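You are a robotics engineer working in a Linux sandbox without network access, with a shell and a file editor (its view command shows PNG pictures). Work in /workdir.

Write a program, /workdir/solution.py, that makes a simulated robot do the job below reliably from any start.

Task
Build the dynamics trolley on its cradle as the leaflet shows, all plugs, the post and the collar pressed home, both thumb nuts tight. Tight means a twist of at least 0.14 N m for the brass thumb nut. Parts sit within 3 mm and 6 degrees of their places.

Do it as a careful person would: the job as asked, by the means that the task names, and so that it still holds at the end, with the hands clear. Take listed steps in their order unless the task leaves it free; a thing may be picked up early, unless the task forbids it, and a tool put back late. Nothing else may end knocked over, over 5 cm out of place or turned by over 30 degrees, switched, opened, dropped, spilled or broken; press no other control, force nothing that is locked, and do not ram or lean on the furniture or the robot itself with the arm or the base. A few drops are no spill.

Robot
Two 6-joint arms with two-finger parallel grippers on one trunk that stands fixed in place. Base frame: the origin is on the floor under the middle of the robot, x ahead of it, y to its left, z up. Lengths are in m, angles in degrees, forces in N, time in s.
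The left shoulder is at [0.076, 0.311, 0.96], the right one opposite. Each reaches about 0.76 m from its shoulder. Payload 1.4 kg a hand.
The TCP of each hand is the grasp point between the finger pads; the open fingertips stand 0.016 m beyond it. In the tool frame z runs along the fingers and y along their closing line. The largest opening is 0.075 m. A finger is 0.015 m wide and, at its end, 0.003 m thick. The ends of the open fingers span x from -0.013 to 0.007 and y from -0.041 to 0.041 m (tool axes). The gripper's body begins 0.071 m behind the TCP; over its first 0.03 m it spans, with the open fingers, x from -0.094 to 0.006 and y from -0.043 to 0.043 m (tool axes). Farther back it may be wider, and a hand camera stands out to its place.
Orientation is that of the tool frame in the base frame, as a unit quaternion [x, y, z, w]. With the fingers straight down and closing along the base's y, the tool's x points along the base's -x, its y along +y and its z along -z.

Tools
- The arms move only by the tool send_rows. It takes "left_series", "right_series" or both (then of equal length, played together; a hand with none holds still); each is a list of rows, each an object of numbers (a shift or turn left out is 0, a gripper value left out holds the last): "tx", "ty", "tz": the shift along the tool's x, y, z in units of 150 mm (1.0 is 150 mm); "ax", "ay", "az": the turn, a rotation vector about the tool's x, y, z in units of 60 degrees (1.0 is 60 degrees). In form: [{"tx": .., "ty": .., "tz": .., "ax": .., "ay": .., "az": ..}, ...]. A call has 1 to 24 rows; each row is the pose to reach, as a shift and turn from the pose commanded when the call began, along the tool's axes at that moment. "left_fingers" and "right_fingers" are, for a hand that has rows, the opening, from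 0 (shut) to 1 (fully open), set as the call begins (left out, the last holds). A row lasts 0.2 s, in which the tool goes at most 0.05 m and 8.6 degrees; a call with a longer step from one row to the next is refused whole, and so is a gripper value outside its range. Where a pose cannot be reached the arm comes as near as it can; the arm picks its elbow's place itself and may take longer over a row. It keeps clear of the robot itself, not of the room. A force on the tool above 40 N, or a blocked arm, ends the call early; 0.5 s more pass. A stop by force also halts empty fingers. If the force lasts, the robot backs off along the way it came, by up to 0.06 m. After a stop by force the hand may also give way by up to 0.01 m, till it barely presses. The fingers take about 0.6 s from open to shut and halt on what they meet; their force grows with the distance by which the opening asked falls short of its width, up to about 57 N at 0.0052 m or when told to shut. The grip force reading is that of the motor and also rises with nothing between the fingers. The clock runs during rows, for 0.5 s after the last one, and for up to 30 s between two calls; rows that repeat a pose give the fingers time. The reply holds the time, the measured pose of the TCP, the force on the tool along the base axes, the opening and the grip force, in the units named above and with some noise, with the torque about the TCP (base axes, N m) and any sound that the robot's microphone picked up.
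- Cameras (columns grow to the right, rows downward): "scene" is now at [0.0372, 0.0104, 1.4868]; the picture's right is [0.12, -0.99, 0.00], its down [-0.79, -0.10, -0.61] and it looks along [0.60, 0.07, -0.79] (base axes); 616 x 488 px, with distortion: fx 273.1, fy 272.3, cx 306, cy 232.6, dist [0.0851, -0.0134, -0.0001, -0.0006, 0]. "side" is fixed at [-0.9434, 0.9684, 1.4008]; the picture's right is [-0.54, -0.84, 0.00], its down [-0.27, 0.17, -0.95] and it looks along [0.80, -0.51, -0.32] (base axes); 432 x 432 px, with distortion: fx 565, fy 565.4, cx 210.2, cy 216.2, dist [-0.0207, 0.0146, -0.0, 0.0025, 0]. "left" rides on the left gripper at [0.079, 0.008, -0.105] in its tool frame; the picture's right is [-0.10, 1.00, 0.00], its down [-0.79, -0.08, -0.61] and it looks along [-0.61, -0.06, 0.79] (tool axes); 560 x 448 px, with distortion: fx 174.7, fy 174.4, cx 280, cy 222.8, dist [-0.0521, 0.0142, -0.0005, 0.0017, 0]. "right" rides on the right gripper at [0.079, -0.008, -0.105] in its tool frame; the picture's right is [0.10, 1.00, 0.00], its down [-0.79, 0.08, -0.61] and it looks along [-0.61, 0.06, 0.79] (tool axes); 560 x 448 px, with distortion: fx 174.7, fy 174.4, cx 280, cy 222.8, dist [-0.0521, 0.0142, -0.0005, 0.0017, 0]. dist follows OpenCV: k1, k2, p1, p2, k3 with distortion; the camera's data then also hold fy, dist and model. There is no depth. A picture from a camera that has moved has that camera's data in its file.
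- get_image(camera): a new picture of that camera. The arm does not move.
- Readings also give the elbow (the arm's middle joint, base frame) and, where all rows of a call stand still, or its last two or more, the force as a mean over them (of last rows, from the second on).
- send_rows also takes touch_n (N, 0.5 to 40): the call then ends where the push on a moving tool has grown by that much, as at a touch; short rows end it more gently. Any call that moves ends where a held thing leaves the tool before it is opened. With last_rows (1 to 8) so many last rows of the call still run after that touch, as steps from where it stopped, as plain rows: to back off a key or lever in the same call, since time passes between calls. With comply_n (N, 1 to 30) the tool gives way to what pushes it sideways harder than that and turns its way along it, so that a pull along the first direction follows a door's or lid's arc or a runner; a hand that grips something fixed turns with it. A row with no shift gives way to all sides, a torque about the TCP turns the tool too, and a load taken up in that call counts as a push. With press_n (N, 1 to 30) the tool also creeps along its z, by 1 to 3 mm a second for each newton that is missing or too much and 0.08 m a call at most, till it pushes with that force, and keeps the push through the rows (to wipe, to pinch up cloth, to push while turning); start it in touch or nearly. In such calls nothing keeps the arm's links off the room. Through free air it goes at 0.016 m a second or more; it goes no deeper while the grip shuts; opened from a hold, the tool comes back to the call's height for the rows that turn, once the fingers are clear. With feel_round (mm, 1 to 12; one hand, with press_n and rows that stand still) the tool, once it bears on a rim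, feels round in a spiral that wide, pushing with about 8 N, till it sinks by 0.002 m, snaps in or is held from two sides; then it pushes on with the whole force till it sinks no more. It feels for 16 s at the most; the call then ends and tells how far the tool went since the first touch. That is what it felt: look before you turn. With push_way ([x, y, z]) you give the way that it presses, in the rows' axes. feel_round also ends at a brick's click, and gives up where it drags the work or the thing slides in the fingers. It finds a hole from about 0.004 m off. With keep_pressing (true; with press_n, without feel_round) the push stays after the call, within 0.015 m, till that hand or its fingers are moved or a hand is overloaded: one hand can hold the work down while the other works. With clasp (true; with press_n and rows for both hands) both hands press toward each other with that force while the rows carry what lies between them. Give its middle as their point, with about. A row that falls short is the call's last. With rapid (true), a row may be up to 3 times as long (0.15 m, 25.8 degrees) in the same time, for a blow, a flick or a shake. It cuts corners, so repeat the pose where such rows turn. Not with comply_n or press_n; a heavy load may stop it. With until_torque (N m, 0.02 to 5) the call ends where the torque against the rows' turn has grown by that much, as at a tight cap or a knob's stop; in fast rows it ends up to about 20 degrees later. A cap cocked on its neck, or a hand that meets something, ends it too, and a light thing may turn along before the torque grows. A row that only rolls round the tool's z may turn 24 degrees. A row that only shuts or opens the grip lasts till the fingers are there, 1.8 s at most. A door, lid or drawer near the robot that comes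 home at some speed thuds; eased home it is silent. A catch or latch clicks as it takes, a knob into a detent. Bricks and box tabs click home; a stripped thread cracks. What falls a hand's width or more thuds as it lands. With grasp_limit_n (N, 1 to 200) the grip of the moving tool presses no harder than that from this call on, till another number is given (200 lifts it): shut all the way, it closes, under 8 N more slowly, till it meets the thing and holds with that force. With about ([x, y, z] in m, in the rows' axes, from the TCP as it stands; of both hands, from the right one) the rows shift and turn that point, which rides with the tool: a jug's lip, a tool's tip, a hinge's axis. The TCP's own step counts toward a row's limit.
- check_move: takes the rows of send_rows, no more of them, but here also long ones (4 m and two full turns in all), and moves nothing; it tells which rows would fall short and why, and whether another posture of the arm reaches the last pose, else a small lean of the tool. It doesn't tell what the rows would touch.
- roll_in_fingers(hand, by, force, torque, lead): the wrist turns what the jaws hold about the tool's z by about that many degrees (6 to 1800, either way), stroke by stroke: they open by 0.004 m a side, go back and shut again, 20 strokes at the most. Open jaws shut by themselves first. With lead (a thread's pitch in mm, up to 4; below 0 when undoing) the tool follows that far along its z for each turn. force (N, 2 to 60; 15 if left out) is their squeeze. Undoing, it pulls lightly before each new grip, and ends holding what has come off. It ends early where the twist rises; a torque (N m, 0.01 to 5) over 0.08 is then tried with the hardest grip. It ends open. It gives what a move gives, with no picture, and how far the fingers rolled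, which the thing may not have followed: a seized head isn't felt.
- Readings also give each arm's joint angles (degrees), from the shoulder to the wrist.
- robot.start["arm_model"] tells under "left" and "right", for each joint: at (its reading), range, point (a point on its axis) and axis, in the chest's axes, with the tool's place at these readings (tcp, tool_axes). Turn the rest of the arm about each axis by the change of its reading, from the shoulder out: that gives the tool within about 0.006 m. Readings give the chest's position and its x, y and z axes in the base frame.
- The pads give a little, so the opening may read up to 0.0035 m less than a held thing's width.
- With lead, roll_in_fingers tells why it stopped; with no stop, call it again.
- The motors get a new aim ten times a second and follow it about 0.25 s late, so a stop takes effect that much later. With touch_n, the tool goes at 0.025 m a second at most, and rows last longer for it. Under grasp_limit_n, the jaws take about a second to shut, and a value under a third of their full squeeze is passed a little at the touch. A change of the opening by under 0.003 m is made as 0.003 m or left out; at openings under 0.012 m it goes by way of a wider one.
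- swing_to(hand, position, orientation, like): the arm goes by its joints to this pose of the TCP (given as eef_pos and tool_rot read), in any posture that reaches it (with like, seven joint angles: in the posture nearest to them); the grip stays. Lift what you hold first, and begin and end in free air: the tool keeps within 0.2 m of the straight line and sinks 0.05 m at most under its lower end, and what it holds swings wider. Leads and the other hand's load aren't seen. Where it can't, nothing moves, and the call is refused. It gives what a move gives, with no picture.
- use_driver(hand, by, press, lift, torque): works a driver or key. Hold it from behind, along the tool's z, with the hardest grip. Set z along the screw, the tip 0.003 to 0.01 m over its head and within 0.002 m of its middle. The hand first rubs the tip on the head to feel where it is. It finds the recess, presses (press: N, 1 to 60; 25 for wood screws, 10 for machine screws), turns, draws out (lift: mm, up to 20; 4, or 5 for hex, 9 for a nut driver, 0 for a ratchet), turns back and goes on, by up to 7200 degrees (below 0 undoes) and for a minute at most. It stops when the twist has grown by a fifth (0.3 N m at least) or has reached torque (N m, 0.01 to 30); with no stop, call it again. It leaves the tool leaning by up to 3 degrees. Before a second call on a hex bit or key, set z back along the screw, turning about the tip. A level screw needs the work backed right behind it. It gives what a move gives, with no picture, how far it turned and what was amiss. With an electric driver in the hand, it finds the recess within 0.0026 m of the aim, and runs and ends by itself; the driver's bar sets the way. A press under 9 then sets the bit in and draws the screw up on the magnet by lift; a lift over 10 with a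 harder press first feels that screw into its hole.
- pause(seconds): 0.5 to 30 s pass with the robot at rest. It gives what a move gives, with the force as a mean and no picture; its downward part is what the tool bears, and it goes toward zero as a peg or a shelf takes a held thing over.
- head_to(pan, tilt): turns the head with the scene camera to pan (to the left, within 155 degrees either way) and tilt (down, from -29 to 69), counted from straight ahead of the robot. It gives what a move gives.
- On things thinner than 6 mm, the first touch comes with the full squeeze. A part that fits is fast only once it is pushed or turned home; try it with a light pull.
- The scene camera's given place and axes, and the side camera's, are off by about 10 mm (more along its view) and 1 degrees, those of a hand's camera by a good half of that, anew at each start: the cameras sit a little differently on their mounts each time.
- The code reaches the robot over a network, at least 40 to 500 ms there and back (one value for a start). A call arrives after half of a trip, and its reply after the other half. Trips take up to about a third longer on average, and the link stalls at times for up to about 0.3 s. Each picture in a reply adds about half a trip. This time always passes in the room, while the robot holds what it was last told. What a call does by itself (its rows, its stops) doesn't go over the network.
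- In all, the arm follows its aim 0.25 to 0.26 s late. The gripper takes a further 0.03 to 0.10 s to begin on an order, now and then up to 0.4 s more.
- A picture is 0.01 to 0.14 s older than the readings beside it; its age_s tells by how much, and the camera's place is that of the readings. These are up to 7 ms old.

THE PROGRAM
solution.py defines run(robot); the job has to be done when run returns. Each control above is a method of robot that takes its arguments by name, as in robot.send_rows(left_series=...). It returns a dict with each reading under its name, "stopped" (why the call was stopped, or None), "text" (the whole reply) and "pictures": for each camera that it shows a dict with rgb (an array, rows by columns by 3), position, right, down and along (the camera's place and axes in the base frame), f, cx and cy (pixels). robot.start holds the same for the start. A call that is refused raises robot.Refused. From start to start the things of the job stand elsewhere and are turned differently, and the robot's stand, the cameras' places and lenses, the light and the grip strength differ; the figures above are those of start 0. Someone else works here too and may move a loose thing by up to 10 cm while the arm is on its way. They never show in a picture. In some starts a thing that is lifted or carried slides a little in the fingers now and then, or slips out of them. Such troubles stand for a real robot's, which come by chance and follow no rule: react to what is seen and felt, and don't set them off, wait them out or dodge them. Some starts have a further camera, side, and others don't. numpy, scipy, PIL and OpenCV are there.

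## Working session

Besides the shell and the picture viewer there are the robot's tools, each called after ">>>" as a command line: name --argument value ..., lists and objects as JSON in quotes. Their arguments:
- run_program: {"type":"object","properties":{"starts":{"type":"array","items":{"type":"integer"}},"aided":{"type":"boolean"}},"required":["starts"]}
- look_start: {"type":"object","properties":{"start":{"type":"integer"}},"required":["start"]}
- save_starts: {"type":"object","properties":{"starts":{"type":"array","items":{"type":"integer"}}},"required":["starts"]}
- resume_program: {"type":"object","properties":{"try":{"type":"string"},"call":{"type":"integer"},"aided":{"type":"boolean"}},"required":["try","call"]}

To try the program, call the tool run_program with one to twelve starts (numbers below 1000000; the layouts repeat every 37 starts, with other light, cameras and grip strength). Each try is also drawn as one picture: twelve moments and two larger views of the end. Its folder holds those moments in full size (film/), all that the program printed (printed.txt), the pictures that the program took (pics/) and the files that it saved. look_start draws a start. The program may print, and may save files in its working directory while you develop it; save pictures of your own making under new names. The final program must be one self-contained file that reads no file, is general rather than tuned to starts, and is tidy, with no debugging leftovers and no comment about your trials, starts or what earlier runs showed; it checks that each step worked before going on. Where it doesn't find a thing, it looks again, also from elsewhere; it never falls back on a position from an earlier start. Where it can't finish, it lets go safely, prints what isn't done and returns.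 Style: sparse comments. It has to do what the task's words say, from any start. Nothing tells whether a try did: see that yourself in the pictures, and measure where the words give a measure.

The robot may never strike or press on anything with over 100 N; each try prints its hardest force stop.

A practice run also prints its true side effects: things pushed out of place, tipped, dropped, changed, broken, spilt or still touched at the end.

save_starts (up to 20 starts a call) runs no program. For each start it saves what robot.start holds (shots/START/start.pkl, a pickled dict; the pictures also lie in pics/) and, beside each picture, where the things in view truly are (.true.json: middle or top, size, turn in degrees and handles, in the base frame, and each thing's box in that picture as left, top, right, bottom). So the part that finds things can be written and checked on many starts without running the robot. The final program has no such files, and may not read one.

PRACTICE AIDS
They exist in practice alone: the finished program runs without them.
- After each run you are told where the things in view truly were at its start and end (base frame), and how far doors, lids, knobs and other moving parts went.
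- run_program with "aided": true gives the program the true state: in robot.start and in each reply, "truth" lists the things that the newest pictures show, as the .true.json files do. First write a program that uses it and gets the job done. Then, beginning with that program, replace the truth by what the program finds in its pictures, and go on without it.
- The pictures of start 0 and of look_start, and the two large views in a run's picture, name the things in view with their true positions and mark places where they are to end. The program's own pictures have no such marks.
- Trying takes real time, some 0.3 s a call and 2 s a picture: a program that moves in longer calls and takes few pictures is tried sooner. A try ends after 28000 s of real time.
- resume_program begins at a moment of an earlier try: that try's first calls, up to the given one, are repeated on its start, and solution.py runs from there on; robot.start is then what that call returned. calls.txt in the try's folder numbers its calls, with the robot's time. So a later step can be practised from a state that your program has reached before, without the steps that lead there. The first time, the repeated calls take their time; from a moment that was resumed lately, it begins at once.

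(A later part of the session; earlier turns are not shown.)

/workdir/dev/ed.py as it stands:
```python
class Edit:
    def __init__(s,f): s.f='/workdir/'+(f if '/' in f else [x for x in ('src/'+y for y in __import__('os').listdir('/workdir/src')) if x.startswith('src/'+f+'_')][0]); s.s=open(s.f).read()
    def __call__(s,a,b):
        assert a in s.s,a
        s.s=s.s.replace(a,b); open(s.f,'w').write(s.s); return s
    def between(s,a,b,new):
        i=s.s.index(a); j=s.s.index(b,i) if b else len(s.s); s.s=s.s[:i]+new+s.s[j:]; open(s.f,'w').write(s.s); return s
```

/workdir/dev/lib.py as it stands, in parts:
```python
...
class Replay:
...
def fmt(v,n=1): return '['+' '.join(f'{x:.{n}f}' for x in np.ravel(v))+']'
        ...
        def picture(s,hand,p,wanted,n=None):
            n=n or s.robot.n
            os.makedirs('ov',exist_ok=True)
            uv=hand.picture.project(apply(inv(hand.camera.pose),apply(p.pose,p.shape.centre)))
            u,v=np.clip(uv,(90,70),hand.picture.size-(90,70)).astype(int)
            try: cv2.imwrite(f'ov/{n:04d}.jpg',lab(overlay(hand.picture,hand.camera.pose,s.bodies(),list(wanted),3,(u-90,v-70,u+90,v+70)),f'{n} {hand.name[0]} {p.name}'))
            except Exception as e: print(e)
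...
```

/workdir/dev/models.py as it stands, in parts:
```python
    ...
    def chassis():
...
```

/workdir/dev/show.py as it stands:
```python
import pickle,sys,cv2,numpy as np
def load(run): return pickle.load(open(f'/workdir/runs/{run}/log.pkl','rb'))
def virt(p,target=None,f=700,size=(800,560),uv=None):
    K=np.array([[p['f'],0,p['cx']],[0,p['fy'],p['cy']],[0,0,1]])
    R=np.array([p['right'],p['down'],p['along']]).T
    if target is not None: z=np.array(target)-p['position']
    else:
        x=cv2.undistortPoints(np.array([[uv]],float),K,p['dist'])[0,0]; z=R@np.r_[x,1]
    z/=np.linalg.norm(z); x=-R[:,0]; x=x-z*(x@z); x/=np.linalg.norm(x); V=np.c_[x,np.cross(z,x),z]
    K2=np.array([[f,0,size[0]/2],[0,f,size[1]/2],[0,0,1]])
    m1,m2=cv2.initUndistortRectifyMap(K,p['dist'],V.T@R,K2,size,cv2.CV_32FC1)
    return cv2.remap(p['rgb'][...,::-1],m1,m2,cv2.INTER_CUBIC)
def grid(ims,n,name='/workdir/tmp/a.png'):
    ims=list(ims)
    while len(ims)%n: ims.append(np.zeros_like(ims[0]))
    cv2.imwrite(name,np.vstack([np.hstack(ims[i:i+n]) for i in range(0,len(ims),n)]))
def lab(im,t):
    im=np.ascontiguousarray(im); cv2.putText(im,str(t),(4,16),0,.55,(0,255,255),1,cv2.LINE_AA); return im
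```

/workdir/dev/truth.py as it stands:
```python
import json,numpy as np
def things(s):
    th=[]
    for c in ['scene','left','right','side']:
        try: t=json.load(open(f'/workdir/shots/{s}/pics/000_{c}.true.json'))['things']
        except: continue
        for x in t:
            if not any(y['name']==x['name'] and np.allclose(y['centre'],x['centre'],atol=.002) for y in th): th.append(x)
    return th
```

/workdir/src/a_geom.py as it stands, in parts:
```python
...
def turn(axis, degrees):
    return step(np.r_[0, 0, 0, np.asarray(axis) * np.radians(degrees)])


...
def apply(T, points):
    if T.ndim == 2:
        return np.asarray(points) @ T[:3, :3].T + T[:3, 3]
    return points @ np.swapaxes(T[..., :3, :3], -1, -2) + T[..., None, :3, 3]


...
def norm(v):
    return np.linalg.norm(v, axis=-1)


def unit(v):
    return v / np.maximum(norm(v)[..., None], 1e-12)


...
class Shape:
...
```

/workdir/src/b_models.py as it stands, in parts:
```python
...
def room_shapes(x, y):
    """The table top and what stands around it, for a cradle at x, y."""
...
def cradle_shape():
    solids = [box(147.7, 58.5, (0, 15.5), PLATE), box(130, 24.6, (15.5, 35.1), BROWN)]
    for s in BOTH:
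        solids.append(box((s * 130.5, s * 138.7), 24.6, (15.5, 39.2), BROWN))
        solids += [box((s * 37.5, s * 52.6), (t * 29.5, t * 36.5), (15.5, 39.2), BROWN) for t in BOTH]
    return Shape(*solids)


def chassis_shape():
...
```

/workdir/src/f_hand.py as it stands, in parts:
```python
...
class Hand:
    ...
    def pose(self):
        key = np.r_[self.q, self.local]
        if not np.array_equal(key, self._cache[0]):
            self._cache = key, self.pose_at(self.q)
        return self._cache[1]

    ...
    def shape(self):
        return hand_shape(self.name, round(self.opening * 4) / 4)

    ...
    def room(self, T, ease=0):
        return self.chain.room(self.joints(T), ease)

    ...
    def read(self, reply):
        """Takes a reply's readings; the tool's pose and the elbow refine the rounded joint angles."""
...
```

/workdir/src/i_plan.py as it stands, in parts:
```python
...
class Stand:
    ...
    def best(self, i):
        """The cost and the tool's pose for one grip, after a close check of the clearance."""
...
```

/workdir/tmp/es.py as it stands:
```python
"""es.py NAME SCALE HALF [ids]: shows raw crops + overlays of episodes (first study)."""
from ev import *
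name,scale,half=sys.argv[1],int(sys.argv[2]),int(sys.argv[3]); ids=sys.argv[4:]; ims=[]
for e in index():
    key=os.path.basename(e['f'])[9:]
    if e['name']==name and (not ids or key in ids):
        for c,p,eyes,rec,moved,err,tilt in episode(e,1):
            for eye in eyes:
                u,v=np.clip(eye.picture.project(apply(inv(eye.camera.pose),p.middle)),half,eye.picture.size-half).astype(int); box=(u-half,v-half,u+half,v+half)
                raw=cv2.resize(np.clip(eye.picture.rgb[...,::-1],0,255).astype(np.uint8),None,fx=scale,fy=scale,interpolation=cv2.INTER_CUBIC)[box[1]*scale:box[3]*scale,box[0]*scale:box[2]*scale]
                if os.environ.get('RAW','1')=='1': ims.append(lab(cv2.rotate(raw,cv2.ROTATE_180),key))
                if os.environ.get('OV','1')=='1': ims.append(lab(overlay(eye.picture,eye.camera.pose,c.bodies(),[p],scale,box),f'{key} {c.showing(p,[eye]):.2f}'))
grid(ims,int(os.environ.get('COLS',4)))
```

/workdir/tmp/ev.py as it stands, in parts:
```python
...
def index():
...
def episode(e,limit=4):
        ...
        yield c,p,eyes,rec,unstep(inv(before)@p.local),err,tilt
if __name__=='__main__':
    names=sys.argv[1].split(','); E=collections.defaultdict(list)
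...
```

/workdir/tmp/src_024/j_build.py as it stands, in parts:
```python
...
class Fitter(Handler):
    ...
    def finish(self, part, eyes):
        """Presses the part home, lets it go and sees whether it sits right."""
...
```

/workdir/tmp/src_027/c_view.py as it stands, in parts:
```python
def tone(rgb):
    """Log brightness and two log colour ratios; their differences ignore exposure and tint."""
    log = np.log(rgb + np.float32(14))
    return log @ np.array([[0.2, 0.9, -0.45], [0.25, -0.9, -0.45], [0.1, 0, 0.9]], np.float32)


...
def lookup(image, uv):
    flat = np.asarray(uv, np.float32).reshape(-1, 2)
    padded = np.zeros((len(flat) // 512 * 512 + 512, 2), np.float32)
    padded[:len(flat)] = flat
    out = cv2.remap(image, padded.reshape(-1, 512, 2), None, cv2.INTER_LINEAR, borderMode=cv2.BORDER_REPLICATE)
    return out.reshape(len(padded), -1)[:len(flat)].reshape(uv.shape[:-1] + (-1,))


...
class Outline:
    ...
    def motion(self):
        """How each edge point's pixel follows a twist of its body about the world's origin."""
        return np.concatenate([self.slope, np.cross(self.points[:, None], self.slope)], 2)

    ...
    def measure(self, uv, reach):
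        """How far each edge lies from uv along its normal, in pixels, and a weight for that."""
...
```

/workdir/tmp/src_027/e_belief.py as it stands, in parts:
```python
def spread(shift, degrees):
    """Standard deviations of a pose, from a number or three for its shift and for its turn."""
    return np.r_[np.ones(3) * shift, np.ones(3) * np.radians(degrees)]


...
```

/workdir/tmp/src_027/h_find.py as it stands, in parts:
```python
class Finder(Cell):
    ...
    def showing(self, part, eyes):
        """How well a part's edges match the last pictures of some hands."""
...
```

View /workdir/tmp/a.png

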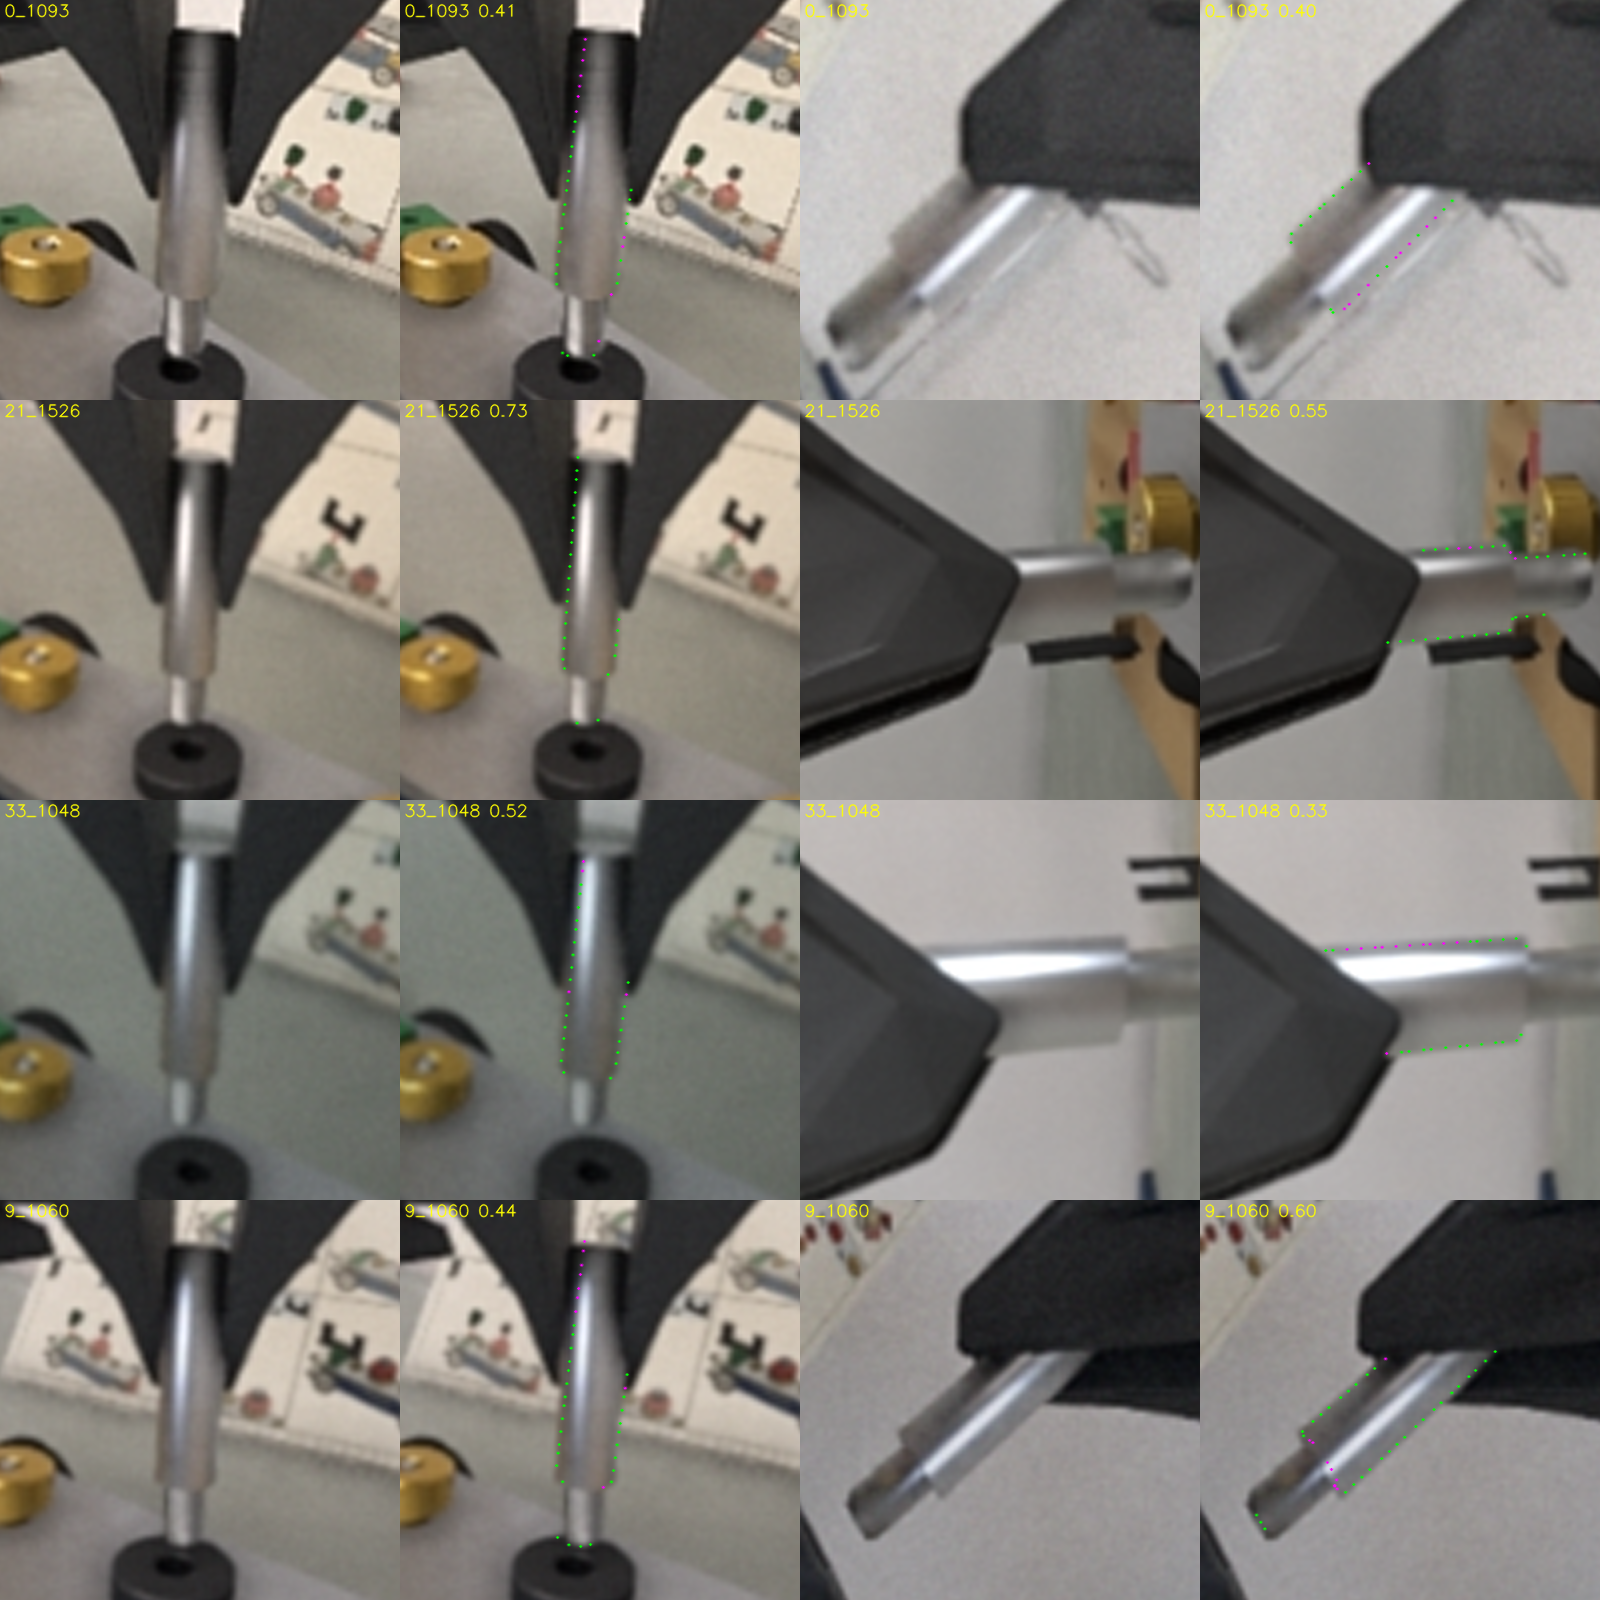

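```bash
cd /workdir/tmp && python3 - <<'EOF'
from ev import *
print([(os.path.basename(e['f'])[9:],'S' if e['seat'] else 'H',e['n']) for e in index() if e['name']=='tow eye'])
EOF
COLS=6 OV=0 python3 es.py 'tow eye' 3 42
```

```text
[('0_0296', 'H', 2), ('0_0308', 'H', 1), ('0_0313', 'S', 16), ('0_0544', 'S', 2), ('1_0367', 'S', 4), ('21_0439', 'S', 2), ('23_0314', 'S', 16), ('23_0552', 'S', 10), ('26_0314', 'S', 4), ('2_0319', 'H', 2), ('2_0337', 'H', 1), ('2_0342', 'S', 2), ('2_0373', 'S', 1), ('30_0513', 'H', 2), ('30_0526', 'H', 3), ('33_0454', 'S', 4), ('6_0392', 'H', 2), ('6_0407', 'H', 1), ('6_0413', 'S', 2), ('9_0293', 'S', 1), ('9_0302', 'H', 2), ('9_0317', 'H', 3), ('9_0335', 'H', 1), ('9_0367', 'S', 4), ('9_0406', 'S', 3)]
```

View /workdir/tmp/a.png

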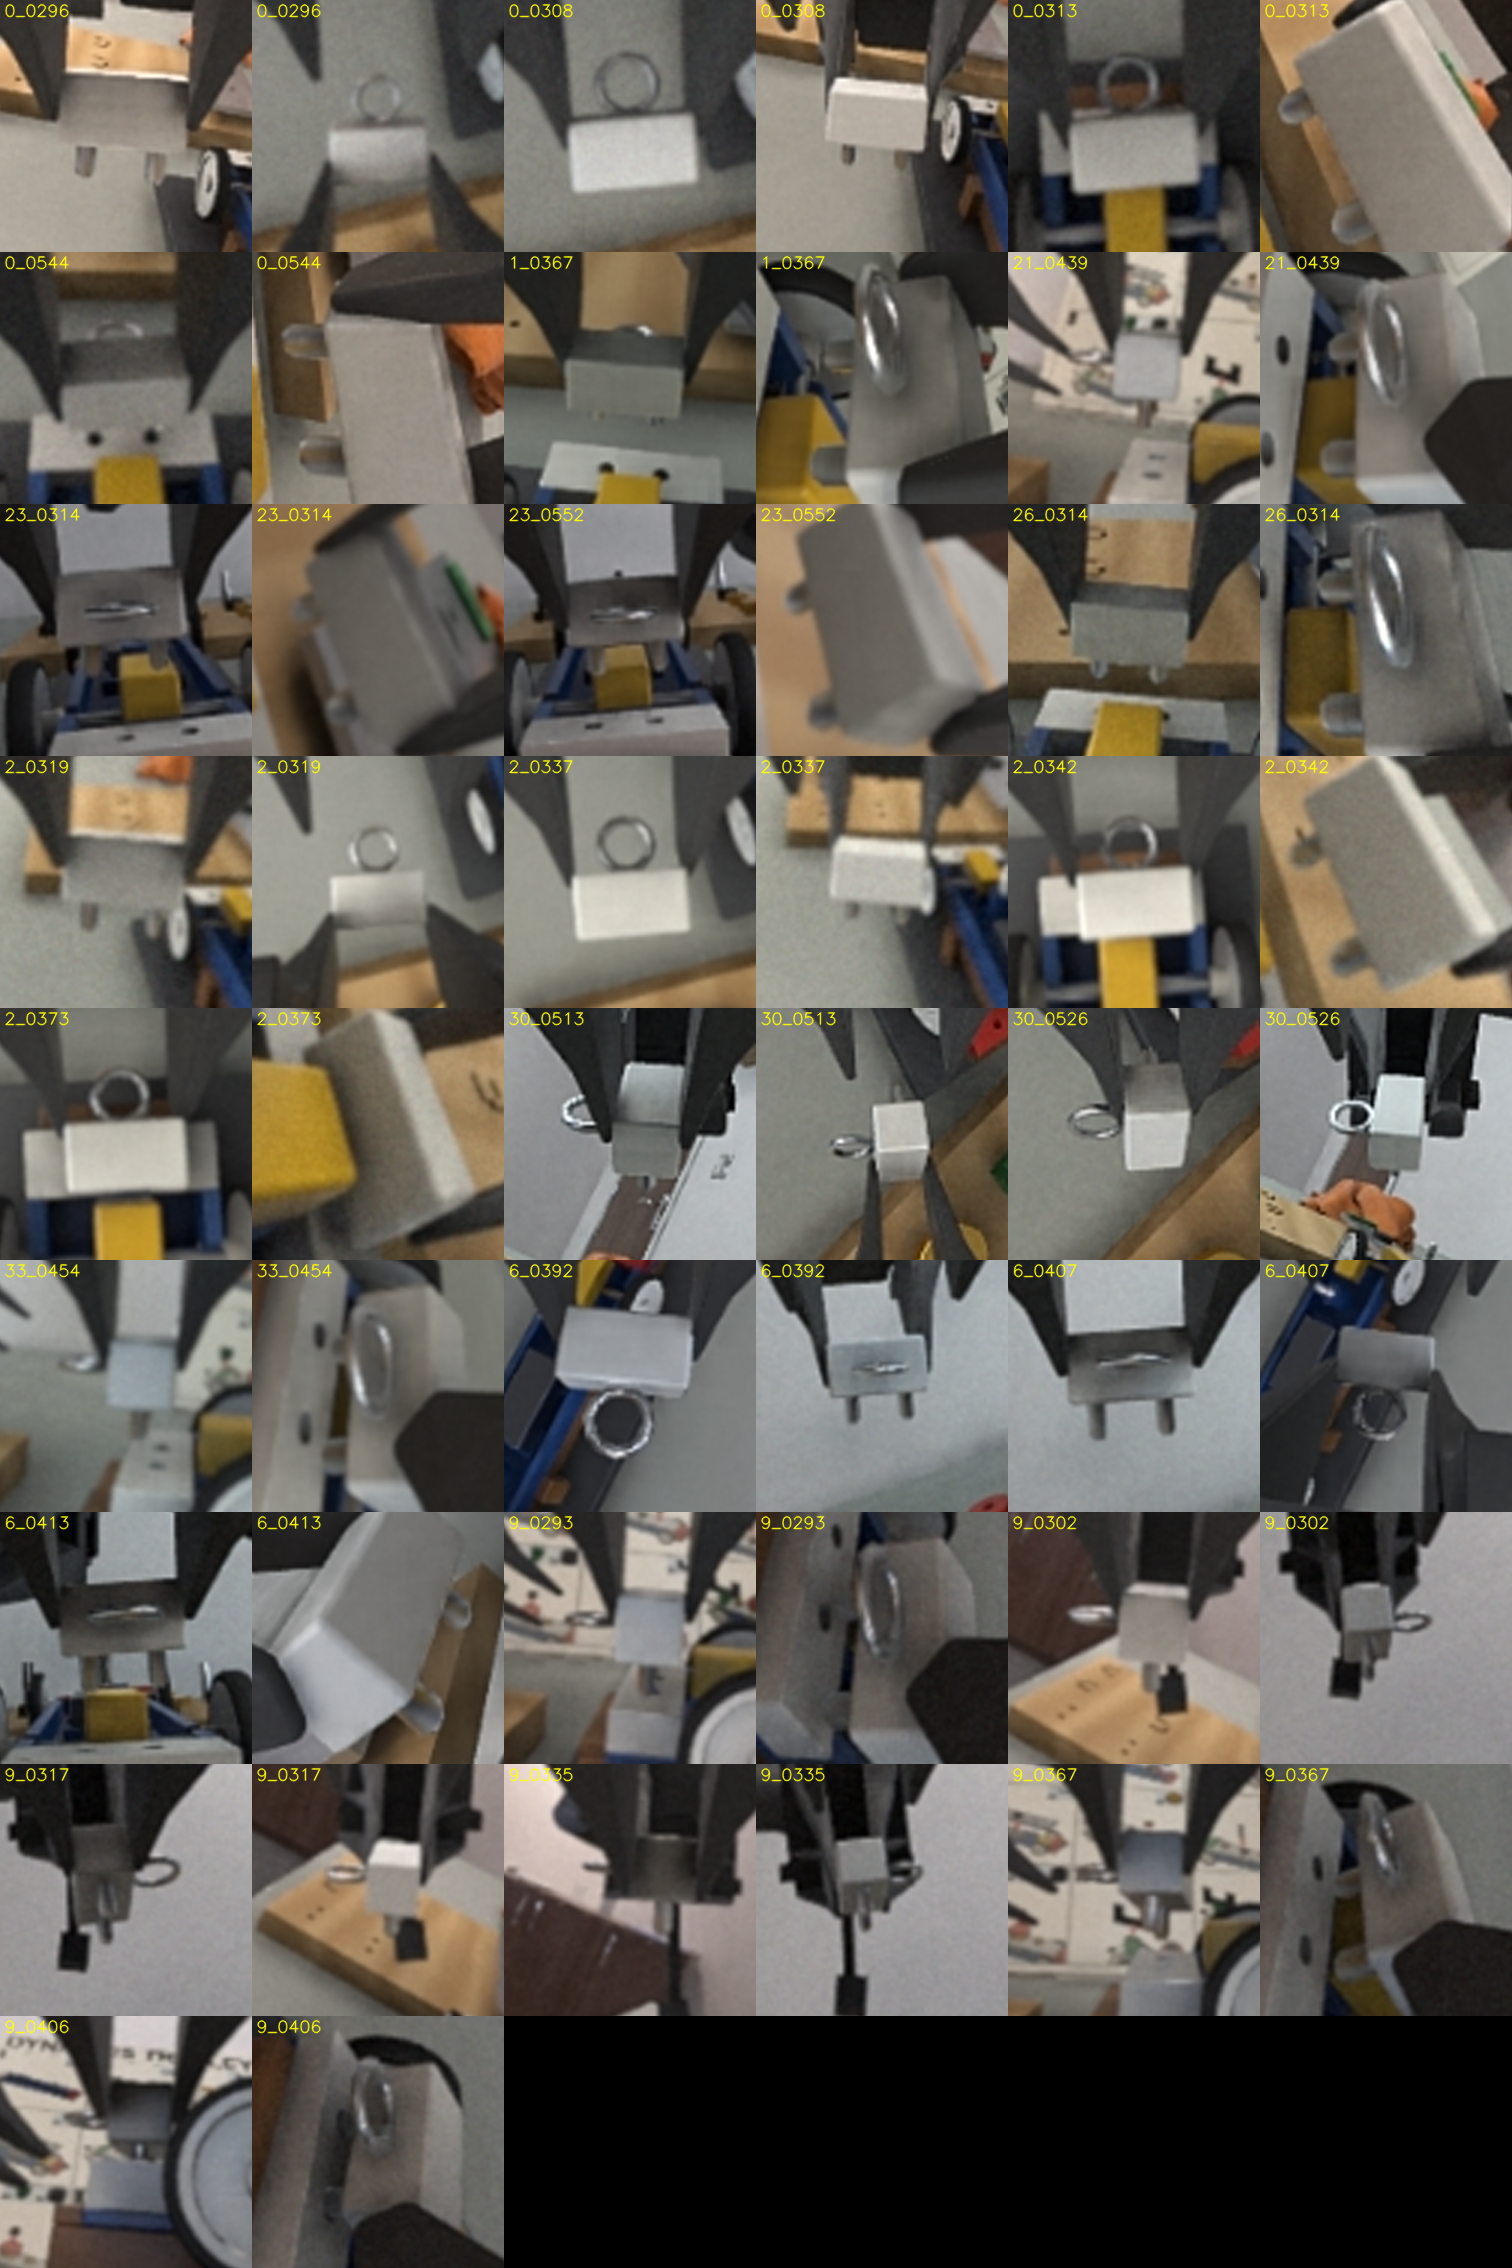

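```bash
cd /workdir/tmp && python3 - <<'EOF'
s=open('ev.py').read()
i=s.index("if __name__")
s=s[:i]+'''def one(e):
    out=[]; errs=[]
    for c,p,eyes,rec,moved,err,tilt in episode(e,int(os.environ.get('N',2))):
        out.append(f"{c.showing(p,eyes):.2f} m{norm(moved[:3]):.1f}/{np.degrees(norm(moved[3:])):.0f}"+(fmt(err) if err is not None else '')+(f' t{tilt[0]:.0f}/{tilt[1]}' if tilt and p.name!='wheel set' else ''))
        if err is not None: errs=[np.r_[err,tilt[0]-tilt[1] if p.name!='wheel set' else 0]]
    return f"{os.path.basename(e['f'])[9:]} {e['name'][:5]} {'S' if e['seat'] else 'H'} "+' | '.join(out),errs
if __name__=='__main__':
    import multiprocessing
    names=sys.argv[1].split(','); E=collections.defaultdict(list)
    es=[e for e in index() if (names==['all'] or e['name'] in names) and ('-s' not in sys.argv or e['seat'] and e['true'] is not None)]
    with multiprocessing.Pool(2) as pool:
        for e,(line,errs) in zip(es,pool.imap(one,es)):
            E[e['name']]+=errs
            if '-v' in sys.argv: print(line,flush=True)
    E['ALL']=sum(E.values(),[])
    for k,v in E.items():
        if v: v=np.array(v); print(k,len(v),'mean',fmt(v.mean(0)),'rms',fmt(np.sqrt((v**2).mean(0)),2),'lat med/p90',fmt(np.percentile(norm(v[:,:2]),(50,90))))
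'''
open('ev.py','w').write(s)
EOF
export OMP_NUM_THREADS=1 OPENBLAS_NUM_THREADS=1; time python3 ev.py all -v > ev_base.txt; tail -14 ev_base.txt
```

```text
9_1060 post S 0.55 m1.2/4 t4/2 | 0.46 m0.2/1 t0/5
9_1211 post S 0.41 m0.5/3 t2/8 | 0.53 m0.2/1 t3/8
wheel set 22 mean [-0.3 0.0 -0.3 0.0] rms [0.89 0.63 0.66 0.00] lat med/p90 [1.0 1.6]
ballast 14 mean [-0.0 -0.2 0.1 -0.1] rms [0.73 0.95 0.68 1.09] lat med/p90 [1.1 1.7]
keeper 29 mean [0.0 -0.0 0.4 -0.7] rms [0.72 0.61 0.64 1.23] lat med/p90 [0.8 1.3]
buffer 12 mean [-0.7 0.2 0.3 -0.4] rms [0.99 0.63 0.58 0.60] lat med/p90 [1.0 1.7]
deck 8 mean [-0.3 -0.2 -0.3 -0.2] rms [0.83 0.74 0.38 0.39] lat med/p90 [0.6 1.5]
nut 9 mean [-0.4 -0.2 0.1 -0.8] rms [0.65 0.61 0.33 1.56] lat med/p90 [0.8 1.2]
post 2 mean [1.8 -0.0 0.0 -3.5] rms [1.80 0.30 0.54 3.62] lat med/p90 [1.8 1.9]
brass mass 2 mean [-0.4 -0.7 -2.5 0.4] rms [0.70 0.88 4.05 0.40] lat med/p90 [0.9 1.4]
red mass 1 mean [0.0 -0.1 1.2 0.2] rms [0.04 0.11 1.18 0.18] lat med/p90 [0.1 0.1]
clip 1 mean [0.7 -0.7 -0.2 -2.0] rms [0.71 0.75 0.21 1.97] lat med/p90 [1.0 1.0]
collar 1 mean [0.4 -0.2 1.8 0.3] rms [0.36 0.19 1.78 0.31] lat med/p90 [0.4 0.4]
ALL 101 mean [-0.2 -0.1 0.1 -0.4] rms [0.83 0.68 0.85 1.08] lat med/p90 [0.9 1.7]
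real	2m8.738s
user	4m9.703s
sys	0m3.552s
```

```bash
cd /workdir/tmp && cat > evo.py <<'EOF'
import sys,re
for l in open(sys.argv[1]):
    if ' rms ' in l: continue
    ms=re.findall(r'(-?\d\.\d\d) m([\d.]+)/(\d+)',l); errs=[list(map(float,x.split())) for x in re.findall(r'\[(.*?)\]',l)]
    if any(float(s)<.35 or float(m)>2.4 or int(a)>4 for s,m,a in ms) or any(max(map(abs,e))>2 for e in errs): print(l.rstrip())
EOF
python3 evo.py ev_base.txt
```

```text
0_0066 wheel S 0.57 m2.4/2[-1.3 -0.4 -1.7] | 0.48 m0.5/3[-0.3 -1.4 -2.7]
0_0103 balla S 0.52 m6.4/6[0.3 0.2 0.5] t6/4 | 0.54 m0.4/1[-0.1 0.5 0.2] t4/4
0_0176 keepe S 0.67 m3.0/1[0.8 -0.1 0.5] t0/2 | 0.63 m0.2/0[0.6 -0.3 0.4] t1/3
0_0308 tow e H 0.86 m6.4/5
0_0544 tow e S 0.48 m1.8/9 | 0.40 m0.6/2
0_1242 brass S 0.46 m1.9/1[0.6 0.1 -6.5] t1/1 | 0.37 m0.4/0[0.2 -0.2 -5.7] t1/1
0_1379 colla S 0.89 m0.7/1[0.2 -0.2 2.4] t0/1 | 0.89 m0.1/0[0.4 -0.2 1.8] t1/1
16_0331 balla S 0.62 m2.9/4[-0.1 0.8 -0.2] t5/3 | 0.61 m0.4/1[-0.2 1.0 0.6] t4/3
1_0222 keepe S 0.66 m5.7/1[0.3 -0.8 0.1] t2/1 | 0.69 m0.4/1[0.6 -1.1 0.2] t1/3
21_0228 keepe S 0.47 m1.4/7[-1.7 -0.4 0.5] t5/6
23_0242 keepe S 0.64 m5.6/2[-0.1 0.6 0.7] t1/2 | 0.56 m0.5/1[0.6 0.5 0.0] t1/2
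23_0552 tow e S 0.43 m0.6/5 | 0.48 m0.4/1
23_0774 nut S 0.58 m11.6/64 t65/1
23_0810 nut H 0.57 m7.2/19 t89/58
2_0337 tow e H 0.82 m4.6/3
2_0373 tow e S 0.66 m7.3/2
2_0506 nut S 0.67 m2.2/8[-1.7 0.4 -0.5] t4/3 | 0.64 m0.5/2[-1.1 0.6 0.0] t2/1
30_0417 keepe S 0.60 m3.4/2[0.1 -0.8 0.3] t2/3 | 0.62 m0.4/1[0.2 0.4 0.4] t1/2
30_0526 tow e H 0.59 m7.8/22 | 0.55 m9.3/25
33_0237 balla S 0.50 m3.7/2[-0.7 -1.8 -0.0] t3/2 | 0.55 m0.4/1[-0.9 -1.6 0.0] t6/4
33_0818 nut S 0.64 m1.5/8[0.0 -0.3 0.1] t7/1 | 0.56 m0.6/2[0.3 -0.4 0.1] t1/4
33_1048 post S 0.44 m1.6/4 t3/1 | 0.60 m27.5/32
6_0105 balla H 0.88 m5.6/7 t42/42 | 0.89 m0.1/0 t38/38
6_0627 nut S 0.69 m0.7/1 t1/1 | 0.45 m4.0/2 t1/2
9_0229 keepe H 0.56 m2.8/1 t72/72 | 0.55 m0.3/1 t73/72
9_0243 keepe H 0.61 m0.8/5 t73/72
9_0249 keepe S 0.61 m4.9/7[0.8 1.4 -0.1] t7/9 | 0.66 m0.4/2[0.6 0.5 0.4] t1/3
9_0335 tow e H 0.31 m0.8/1
9_0367 tow e S 0.57 m1.3/9 | 0.37 m0.6/2
```

```bash
cd /workdir && cat > tmp/e4.py <<'EOF'
from ed import Edit
a=Edit('a')
a('''    """A convex piece of one colour. Colour None hides what lies behind it."""

    def __init__(self, corners, colour, drawn=True, hard=True):
        self.corners = np.array(corners, float)
        self.colour = colour
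''','''    """A convex piece of one colour. Colour None hides what lies behind it.

    A shiny piece mirrors its surroundings; shade tells by how much light and shadow may change its tone."""

    def __init__(self, corners, colour, drawn=True, hard=True, shiny=False, shade=0.0):
        self.corners = np.array(corners, float)
        self.colour, self.shiny, self.shade = colour, shiny, shade
''')
a('''        rows, first = [], 0
''','''        self.finish = np.array([(s.shiny, s.shade) for s in solids])
        rows, first = [], 0
''')
b=Edit('b')
b("box(8.7, 15.7, (0, 17.6), WHITE), ring]","box(8.7, 15.7, (0, 17.6), WHITE, shade=0.3), ring]")
b("[rod(2, (0, 0), (0, 46), 5.6, (128, 124, 122)), rod(2, (0, 0), (-13, 0), 3.8, STEEL)],","[rod(2, (0, 0), span, radius, (128, 124, 122), shiny=True) for span, radius in (((0, 46), 5.6), ((-13, 0), 3.8))],")
c=Edit('c')
c('''            parts.append((np.full(len(k), b), k, shape.owner[k], apply(T, shape.points[k]), shape.tangents[k] @ R, out @ R))
        body, index, owner, points, tangents, out = map(np.concatenate, zip(*parts))
''','''            parts.append((np.full(len(k), b), shape.owner[k], *shape.finish[shape.owner[k]].T,
                          apply(T, shape.points[k]), shape.tangents[k] @ R, out @ R))
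        body, owner, shiny, shade, points, tangents, out = map(np.concatenate, zip(*parts))
''')
c.between("        keep &= norm(tone(np.abs(colour[2]))","    def motion(",'''        # At its rim a shiny piece shows what lies behind it, dimmed.
        mirrors = shiny > 0
        inner[mirrors] = 0.62 * outer[mirrors]
        keep &= np.where(mirrors, outer.mean(1) > 90, norm(tone(np.abs(colour[2])) - tone(np.abs(colour[1]))) + shade > 0.17)
        self.picture = picture
        self.body, self.points, self.shade = body[keep], points[keep], shade[keep].astype(np.float32)
        self.uv, self.slope, self.normal = uv[keep], slope[keep], normal[keep]
        self.inner, self.outer = inner[keep], outer[keep]
        self.contrast = tone(self.outer.astype(np.float32)) - tone(self.inner.astype(np.float32))

''')
c.between("    def match(","    def measure(",'''    def contrasts(self, uv, blur, reach, pick=slice(None)):
        """The contrasts that the picture has at uv, and the nearest ones that the edges could have."""
        tones, shift = self.picture.tones(blur), self.normal[pick] * reach
        found = lookup(tones, uv + shift) - lookup(tones, uv - shift)
        wanted = np.broadcast_to(self.contrast[pick], found.shape).copy()
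        wanted[..., 0] += np.clip(found[..., 0] - wanted[..., 0], -self.shade[pick], self.shade[pick])
        return found, wanted

    def match(self, uv=None, blur=0.7, reach=1.5, pick=slice(None)):
        """Per edge point, from 1 where the picture has the expected contrast down to -1."""
        found, wanted = self.contrasts(self.uv[pick] if uv is None else uv, blur, reach, pick)
        squares = np.einsum('...i,...i->...', found, found) + np.einsum('...i,...i->...', wanted, wanted)
        return 2 * np.einsum('...i,...i->...', found, wanted) / (squares + 0.004 + 0.04 * self.shade[pick])

''')
c('''        change = self.outer - self.inner
        grey = unit(self.outer + self.inner)
''','''        darker = self.contrasts(uv, 0.7, reach + 0.5)[1][:, :1] - self.contrast[:, :1]
        inner = (self.inner + 14) * np.exp(-darker / 0.55) - 14
        change, grey = self.outer - inner, unit(self.outer + inner)
''')
c("way / (way * change).sum(1, keepdims=True))","way / ((way * change).sum(1, keepdims=True) + 1))")
j=Edit('j')
j('''        guesses = [(part.local, spread((shift, 0.1, shift), (0.2, 3 * shift, 0.2))) for shift in (0.15, 2, 5)]
        guesses += [(at(z=10) @ turn(EY, a) @ at(z=-10) @ part.local, guesses[2][1]) for a in (-25, 25, -50, 50)]
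''','''        guesses = [(part.local, spread((shift, 0.1, shift), (0.2, swing, 0.2))) for shift, swing in ((0.15, 0.4), (2, 1.5), (5, 4))]
        guesses += [(at(z=10) @ turn(EY, a) @ at(z=-10) @ part.local, spread((4, 0.1, 4), (0.2, 10, 0.2))) for a in (-20, 20, -45, 45)]
''')
h=Edit('h')
h('''                merit = score - (0.16 / len(eyes) + 0.02 * min(n, 4)) * (n > 0)
''','''                merit = score - (0.16 / len(eyes) + (0.02 * n if n < 3 else 0.15)) * (n > 0)
''')
h("if best[1] > (0.62 if n < 2 else 0.4):","if best[1] > (0.65 if n < 2 else 0.3):")
l=Edit('dev/lib.py')
l("    c.cradle.shape=cradle_shape(); c.chassis.shape=chassis_shape()\n","    c.cradle.shape=cradle_shape(); c.chassis.shape=chassis_shape(); c.table.shape,c.room.shape=room_shapes(*c.cradle.pose[:2,3])\n    for b,(extras,_) in zip(c.boards,BOARDS): b.shape=Shape(BOARD,*extras)\n")
EOF
PYTHONPATH=dev python3 tmp/e4.py && grep -n "\.index\b\|\.behind" src/*.py | grep -v "bodies.index\|'xyz'" ; cd tmp; export OMP_NUM_THREADS=1 OPENBLAS_NUM_THREADS=1; python3 ev.py 'post,tow eye,nut' -v > ev1.txt; grep -E 'post|tow e|nut ' ev_base.txt | paste -d'\n' - ev1.txt | cut -c1-130
```

```text
0_0296 tow e H 0.59 m0.3/2 | 0.51 m0.3/0
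0_0296 tow e H 0.48 m1.1/1 | 0.45 m0.1/1
0_0308 tow e H 0.86 m6.4/5
0_0308 tow e H 0.78 m7.0/6
0_0313 tow e S 0.67 m0.5/1 | 0.70 m0.1/0
0_0313 tow e S 0.66 m0.6/1 | 0.69 m0.1/0
0_0544 tow e S 0.48 m1.8/9 | 0.40 m0.6/2
0_0544 tow e S 0.55 m2.4/9 | 0.47 m0.2/1
0_0689 nut S 0.44 m1.0/2[0.1 -0.1 -1.2] t3/1 | 0.46 m0.2/1[-0.3 0.3 -0.6] t1/4
0_0689 nut S 0.45 m1.1/2[0.2 0.0 -1.3] t4/1 | 0.45 m0.3/1[-0.2 0.5 -0.6] t1/4
0_0882 nut S 0.67 m1.1/2[0.1 -0.8 0.6] t1/1 | 0.64 m0.2/0[-0.4 -0.3 0.6] t1/2
0_0882 nut S 0.66 m1.1/2[0.1 -0.9 0.6] t1/1 | 0.64 m0.1/0[-0.4 -0.3 0.6] t1/2
0_1093 post S 0.43 m2.1/4[1.2 -0.0 0.4] t3/2 | 0.45 m0.3/1[1.9 0.3 0.6] t1/5
0_1093 post S 0.53 m1.9/2[0.6 0.2 0.1] t1/2 | 0.58 m0.4/1[1.3 0.6 0.0] t3/5
0_1166 post S 0.45 m0.5/1[1.7 -0.3 -0.5] t1/4
0_1166 post S 0.45 m0.4/1[1.4 -0.1 -0.6] t0/4
1_0367 tow e S 0.54 m1.4/2 | 0.43 m0.4/1
1_0367 tow e S 0.54 m1.1/2 | 0.50 m0.4/0
1_0525 nut S 0.68 m0.5/1 t1/1 | 0.66 m0.1/0 t1/0
1_0525 nut S 0.69 m0.6/1 t1/1 | 0.67 m0.1/0 t1/0
21_0439 tow e S 0.52 m0.4/2 | 0.46 m0.3/1
21_0439 tow e S 0.54 m0.5/2 | 0.53 m0.2/0
21_1036 nut S 0.67 m1.0/1[-0.1 -0.6 -0.4] t1/1 | 0.69 m0.1/1[0.2 -0.8 -0.2] t0/2
21_1036 nut S 0.67 m0.7/2[-0.4 -0.8 -0.4] t1/1 | 0.67 m0.1/1[-0.0 -0.9 -0.3] t1/2
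21_1306 nut S 0.72 m0.7/1[-1.4 -0.1 0.5] t0/1 | 0.67 m0.1/1[-1.1 -0.6 0.4] t1/1
21_1306 nut S 0.71 m0.9/0[-1.5 -0.2 0.5] t0/1 | 0.67 m0.2/1[-1.1 -0.6 0.4] t1/1
21_1526 post S 0.67 m1.2/3 t2/1 | 0.63 m1.7/3 t1/2
21_1526 post S 0.43 m4.0/1 t1/1 | 0.43 m0.2/1 t2/2
23_0314 tow e S 0.42 m2.0/2 | 0.36 m0.3/1
23_0314 tow e S 0.54 m2.1/1 | 0.58 m0.3/0
23_0552 tow e S 0.43 m0.6/5 | 0.48 m0.4/1
23_0552 tow e S 0.55 m1.2/3 | 0.59 m0.5/1
23_0774 nut S 0.58 m11.6/64 t65/1
23_0774 nut S 0.42 m1.2/3 t3/1
23_0810 nut H 0.57 m7.2/19 t89/58
23_0810 nut H 0.57 m9.8/22 t92/58
26_0314 tow e S 0.48 m0.1/1 | 0.45 m0.4/0
26_0314 tow e S 0.58 m0.7/3 | 0.54 m0.6/1
2_0319 tow e H 0.46 m1.0/1 | 0.49 m0.3/1
2_0319 tow e H 0.54 m9.3/5 | 0.51 m0.9/5
2_0337 tow e H 0.82 m4.6/3
2_0337 tow e H 0.72 m5.3/2
2_0342 tow e S 0.55 m0.9/1 | 0.64 m0.3/2
2_0342 tow e S 0.57 m1.2/1 | 0.68 m0.4/1
2_0373 tow e S 0.66 m7.3/2
2_0373 tow e S 0.71 m6.8/5
2_0506 nut S 0.67 m2.2/8[-1.7 0.4 -0.5] t4/3 | 0.64 m0.5/2[-1.1 0.6 0.0] t2/1
2_0506 nut S 0.66 m2.4/5[-1.9 0.4 -0.5] t4/3 | 0.63 m0.6/2[-1.2 0.8 0.2] t2/1
30_0513 tow e H 0.75 m0.2/2 | 0.75 m0.8/3
30_0513 tow e H 0.78 m0.3/2 | 0.72 m0.2/1
30_0526 tow e H 0.59 m7.8/22 | 0.55 m9.3/25
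30_0526 tow e H 0.74 m0.8/1 | 0.51 m0.2/0
33_0454 tow e S 0.49 m1.2/1 | 0.52 m0.2/0
33_0454 tow e S 0.54 m1.4/2 | 0.56 m0.3/1
33_0603 nut S 0.62 m0.5/2[-0.9 -0.5 0.1] t1/1 | 0.63 m0.2/1[-0.8 -0.7 0.2] t1/1
33_0603 nut S 0.60 m0.4/2[-0.8 -0.4 0.0] t0/1 | 0.61 m0.2/1[-0.5 -0.7 -0.0] t1/1
33_0818 nut S 0.64 m1.5/8[0.0 -0.3 0.1] t7/1 | 0.56 m0.6/2[0.3 -0.4 0.1] t1/4
33_0818 nut S 0.64 m1.6/8[0.0 -0.3 0.1] t7/1 | 0.56 m0.6/2[0.4 -0.4 0.1] t1/4
33_1048 post S 0.44 m1.6/4 t3/1 | 0.60 m27.5/32
33_1048 post S 0.32 m4.1/2 t2/1 | 0.38 m0.4/1 t4/3
6_0392 tow e H 0.76 m0.3/1 | 0.69 m0.2/0
6_0392 tow e H 0.65 m0.5/1 | 0.70 m0.2/0
6_0407 tow e H 0.51 m0.6/2
6_0407 tow e H 0.63 m1.8/1
6_0413 tow e S 0.52 m0.7/3 | 0.48 m0.8/0
6_0413 tow e S 0.50 m2.1/2 | 0.47 m0.1/1
6_0627 nut S 0.69 m0.7/1 t1/1 | 0.45 m4.0/2 t1/2
6_0627 nut S 0.67 m0.6/1 t1/1 | 0.47 m4.0/1 t1/2
9_0293 tow e S 0.48 m2.1/1
9_0293 tow e S 0.53 m1.8/0
9_0302 tow e H 0.57 m0.4/1 | 0.66 m0.3/1
9_0302 tow e H 0.55 m0.5/0 | 0.65 m0.2/1
9_0317 tow e H 0.64 m0.6/1 | 0.40 m0.6/1
9_0317 tow e H 0.68 m0.7/1 | 0.56 m0.8/1
9_0335 tow e H 0.31 m0.8/1
9_0335 tow e H 0.50 m13.6/5
9_0367 tow e S 0.57 m1.3/9 | 0.37 m0.6/2
9_0367 tow e S 0.49 m1.6/8 | 0.49 m0.7/2
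9_0406 tow e S 0.47 m0.3/2 | 0.41 m0.2/1
9_0406 tow e S 0.57 m0.2/3 | 0.63 m0.5/1
9_0610 nut S 0.71 m1.7/1[-0.5 0.4 -0.3] t0/1 | 0.68 m0.3/1[-0.7 0.9 0.3] t0/1
9_0610 nut S 0.71 m1.6/1[-0.5 0.5 -0.3] t0/1 | 0.68 m0.3/1[-0.7 1.0 0.3] t0/1
9_0858 nut S 0.62 m0.4/3[-0.2 -0.5 0.5] t2/1 | 0.58 m0.4/0[0.1 -0.6 0.1] t1/1
9_0858 nut S 0.62 m0.4/3[-0.2 -0.5 0.5] t2/1 | 0.59 m0.3/0[0.1 -0.7 0.1] t1/1
9_1060 post S 0.55 m1.2/4 t4/2 | 0.46 m0.2/1 t0/5
9_1060 post S 0.68 m0.7/1 t1/2 | 0.64 m0.0/1 t5/5
9_1211 post S 0.41 m0.5/3 t2/8 | 0.53 m0.2/1 t3/8
9_1211 post S 0.50 m1.2/1 t2/8 | 0.58 m0.5/0 t3/8
nut 9 mean [-0.4 -0.2 0.1 -0.8] rms [0.65 0.61 0.33 1.56] lat med/p90 [0.8 1.2]
nut 9 mean [-0.4 -0.2 0.1 -0.9] rms [0.65 0.68 0.34 1.69] lat med/p90 [0.8 1.3]
post 2 mean [1.8 -0.0 0.0 -3.5] rms [1.80 0.30 0.54 3.62] lat med/p90 [1.8 1.9]
post 2 mean [1.4 0.3 -0.3 -2.7] rms [1.37 0.46 0.42 2.94] lat med/p90 [1.4 1.5]

ALL 11 mean [-0.1 -0.1 0.0 -1.3] rms [0.83 0.64 0.35 1.98] lat med/p90 [0.9 1.4]
```

```bash
cd /workdir/tmp && sed -i "s/if e\['name'\]==name and/if name in (e['name'],'all') and/" es.py && RAW=0 COLS=4 python3 es.py all 4 45 2_0319 9_0335 21_1526 33_1048 33_0818 2_0506 0_0544 9_0367
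```

```text
(no output)
```

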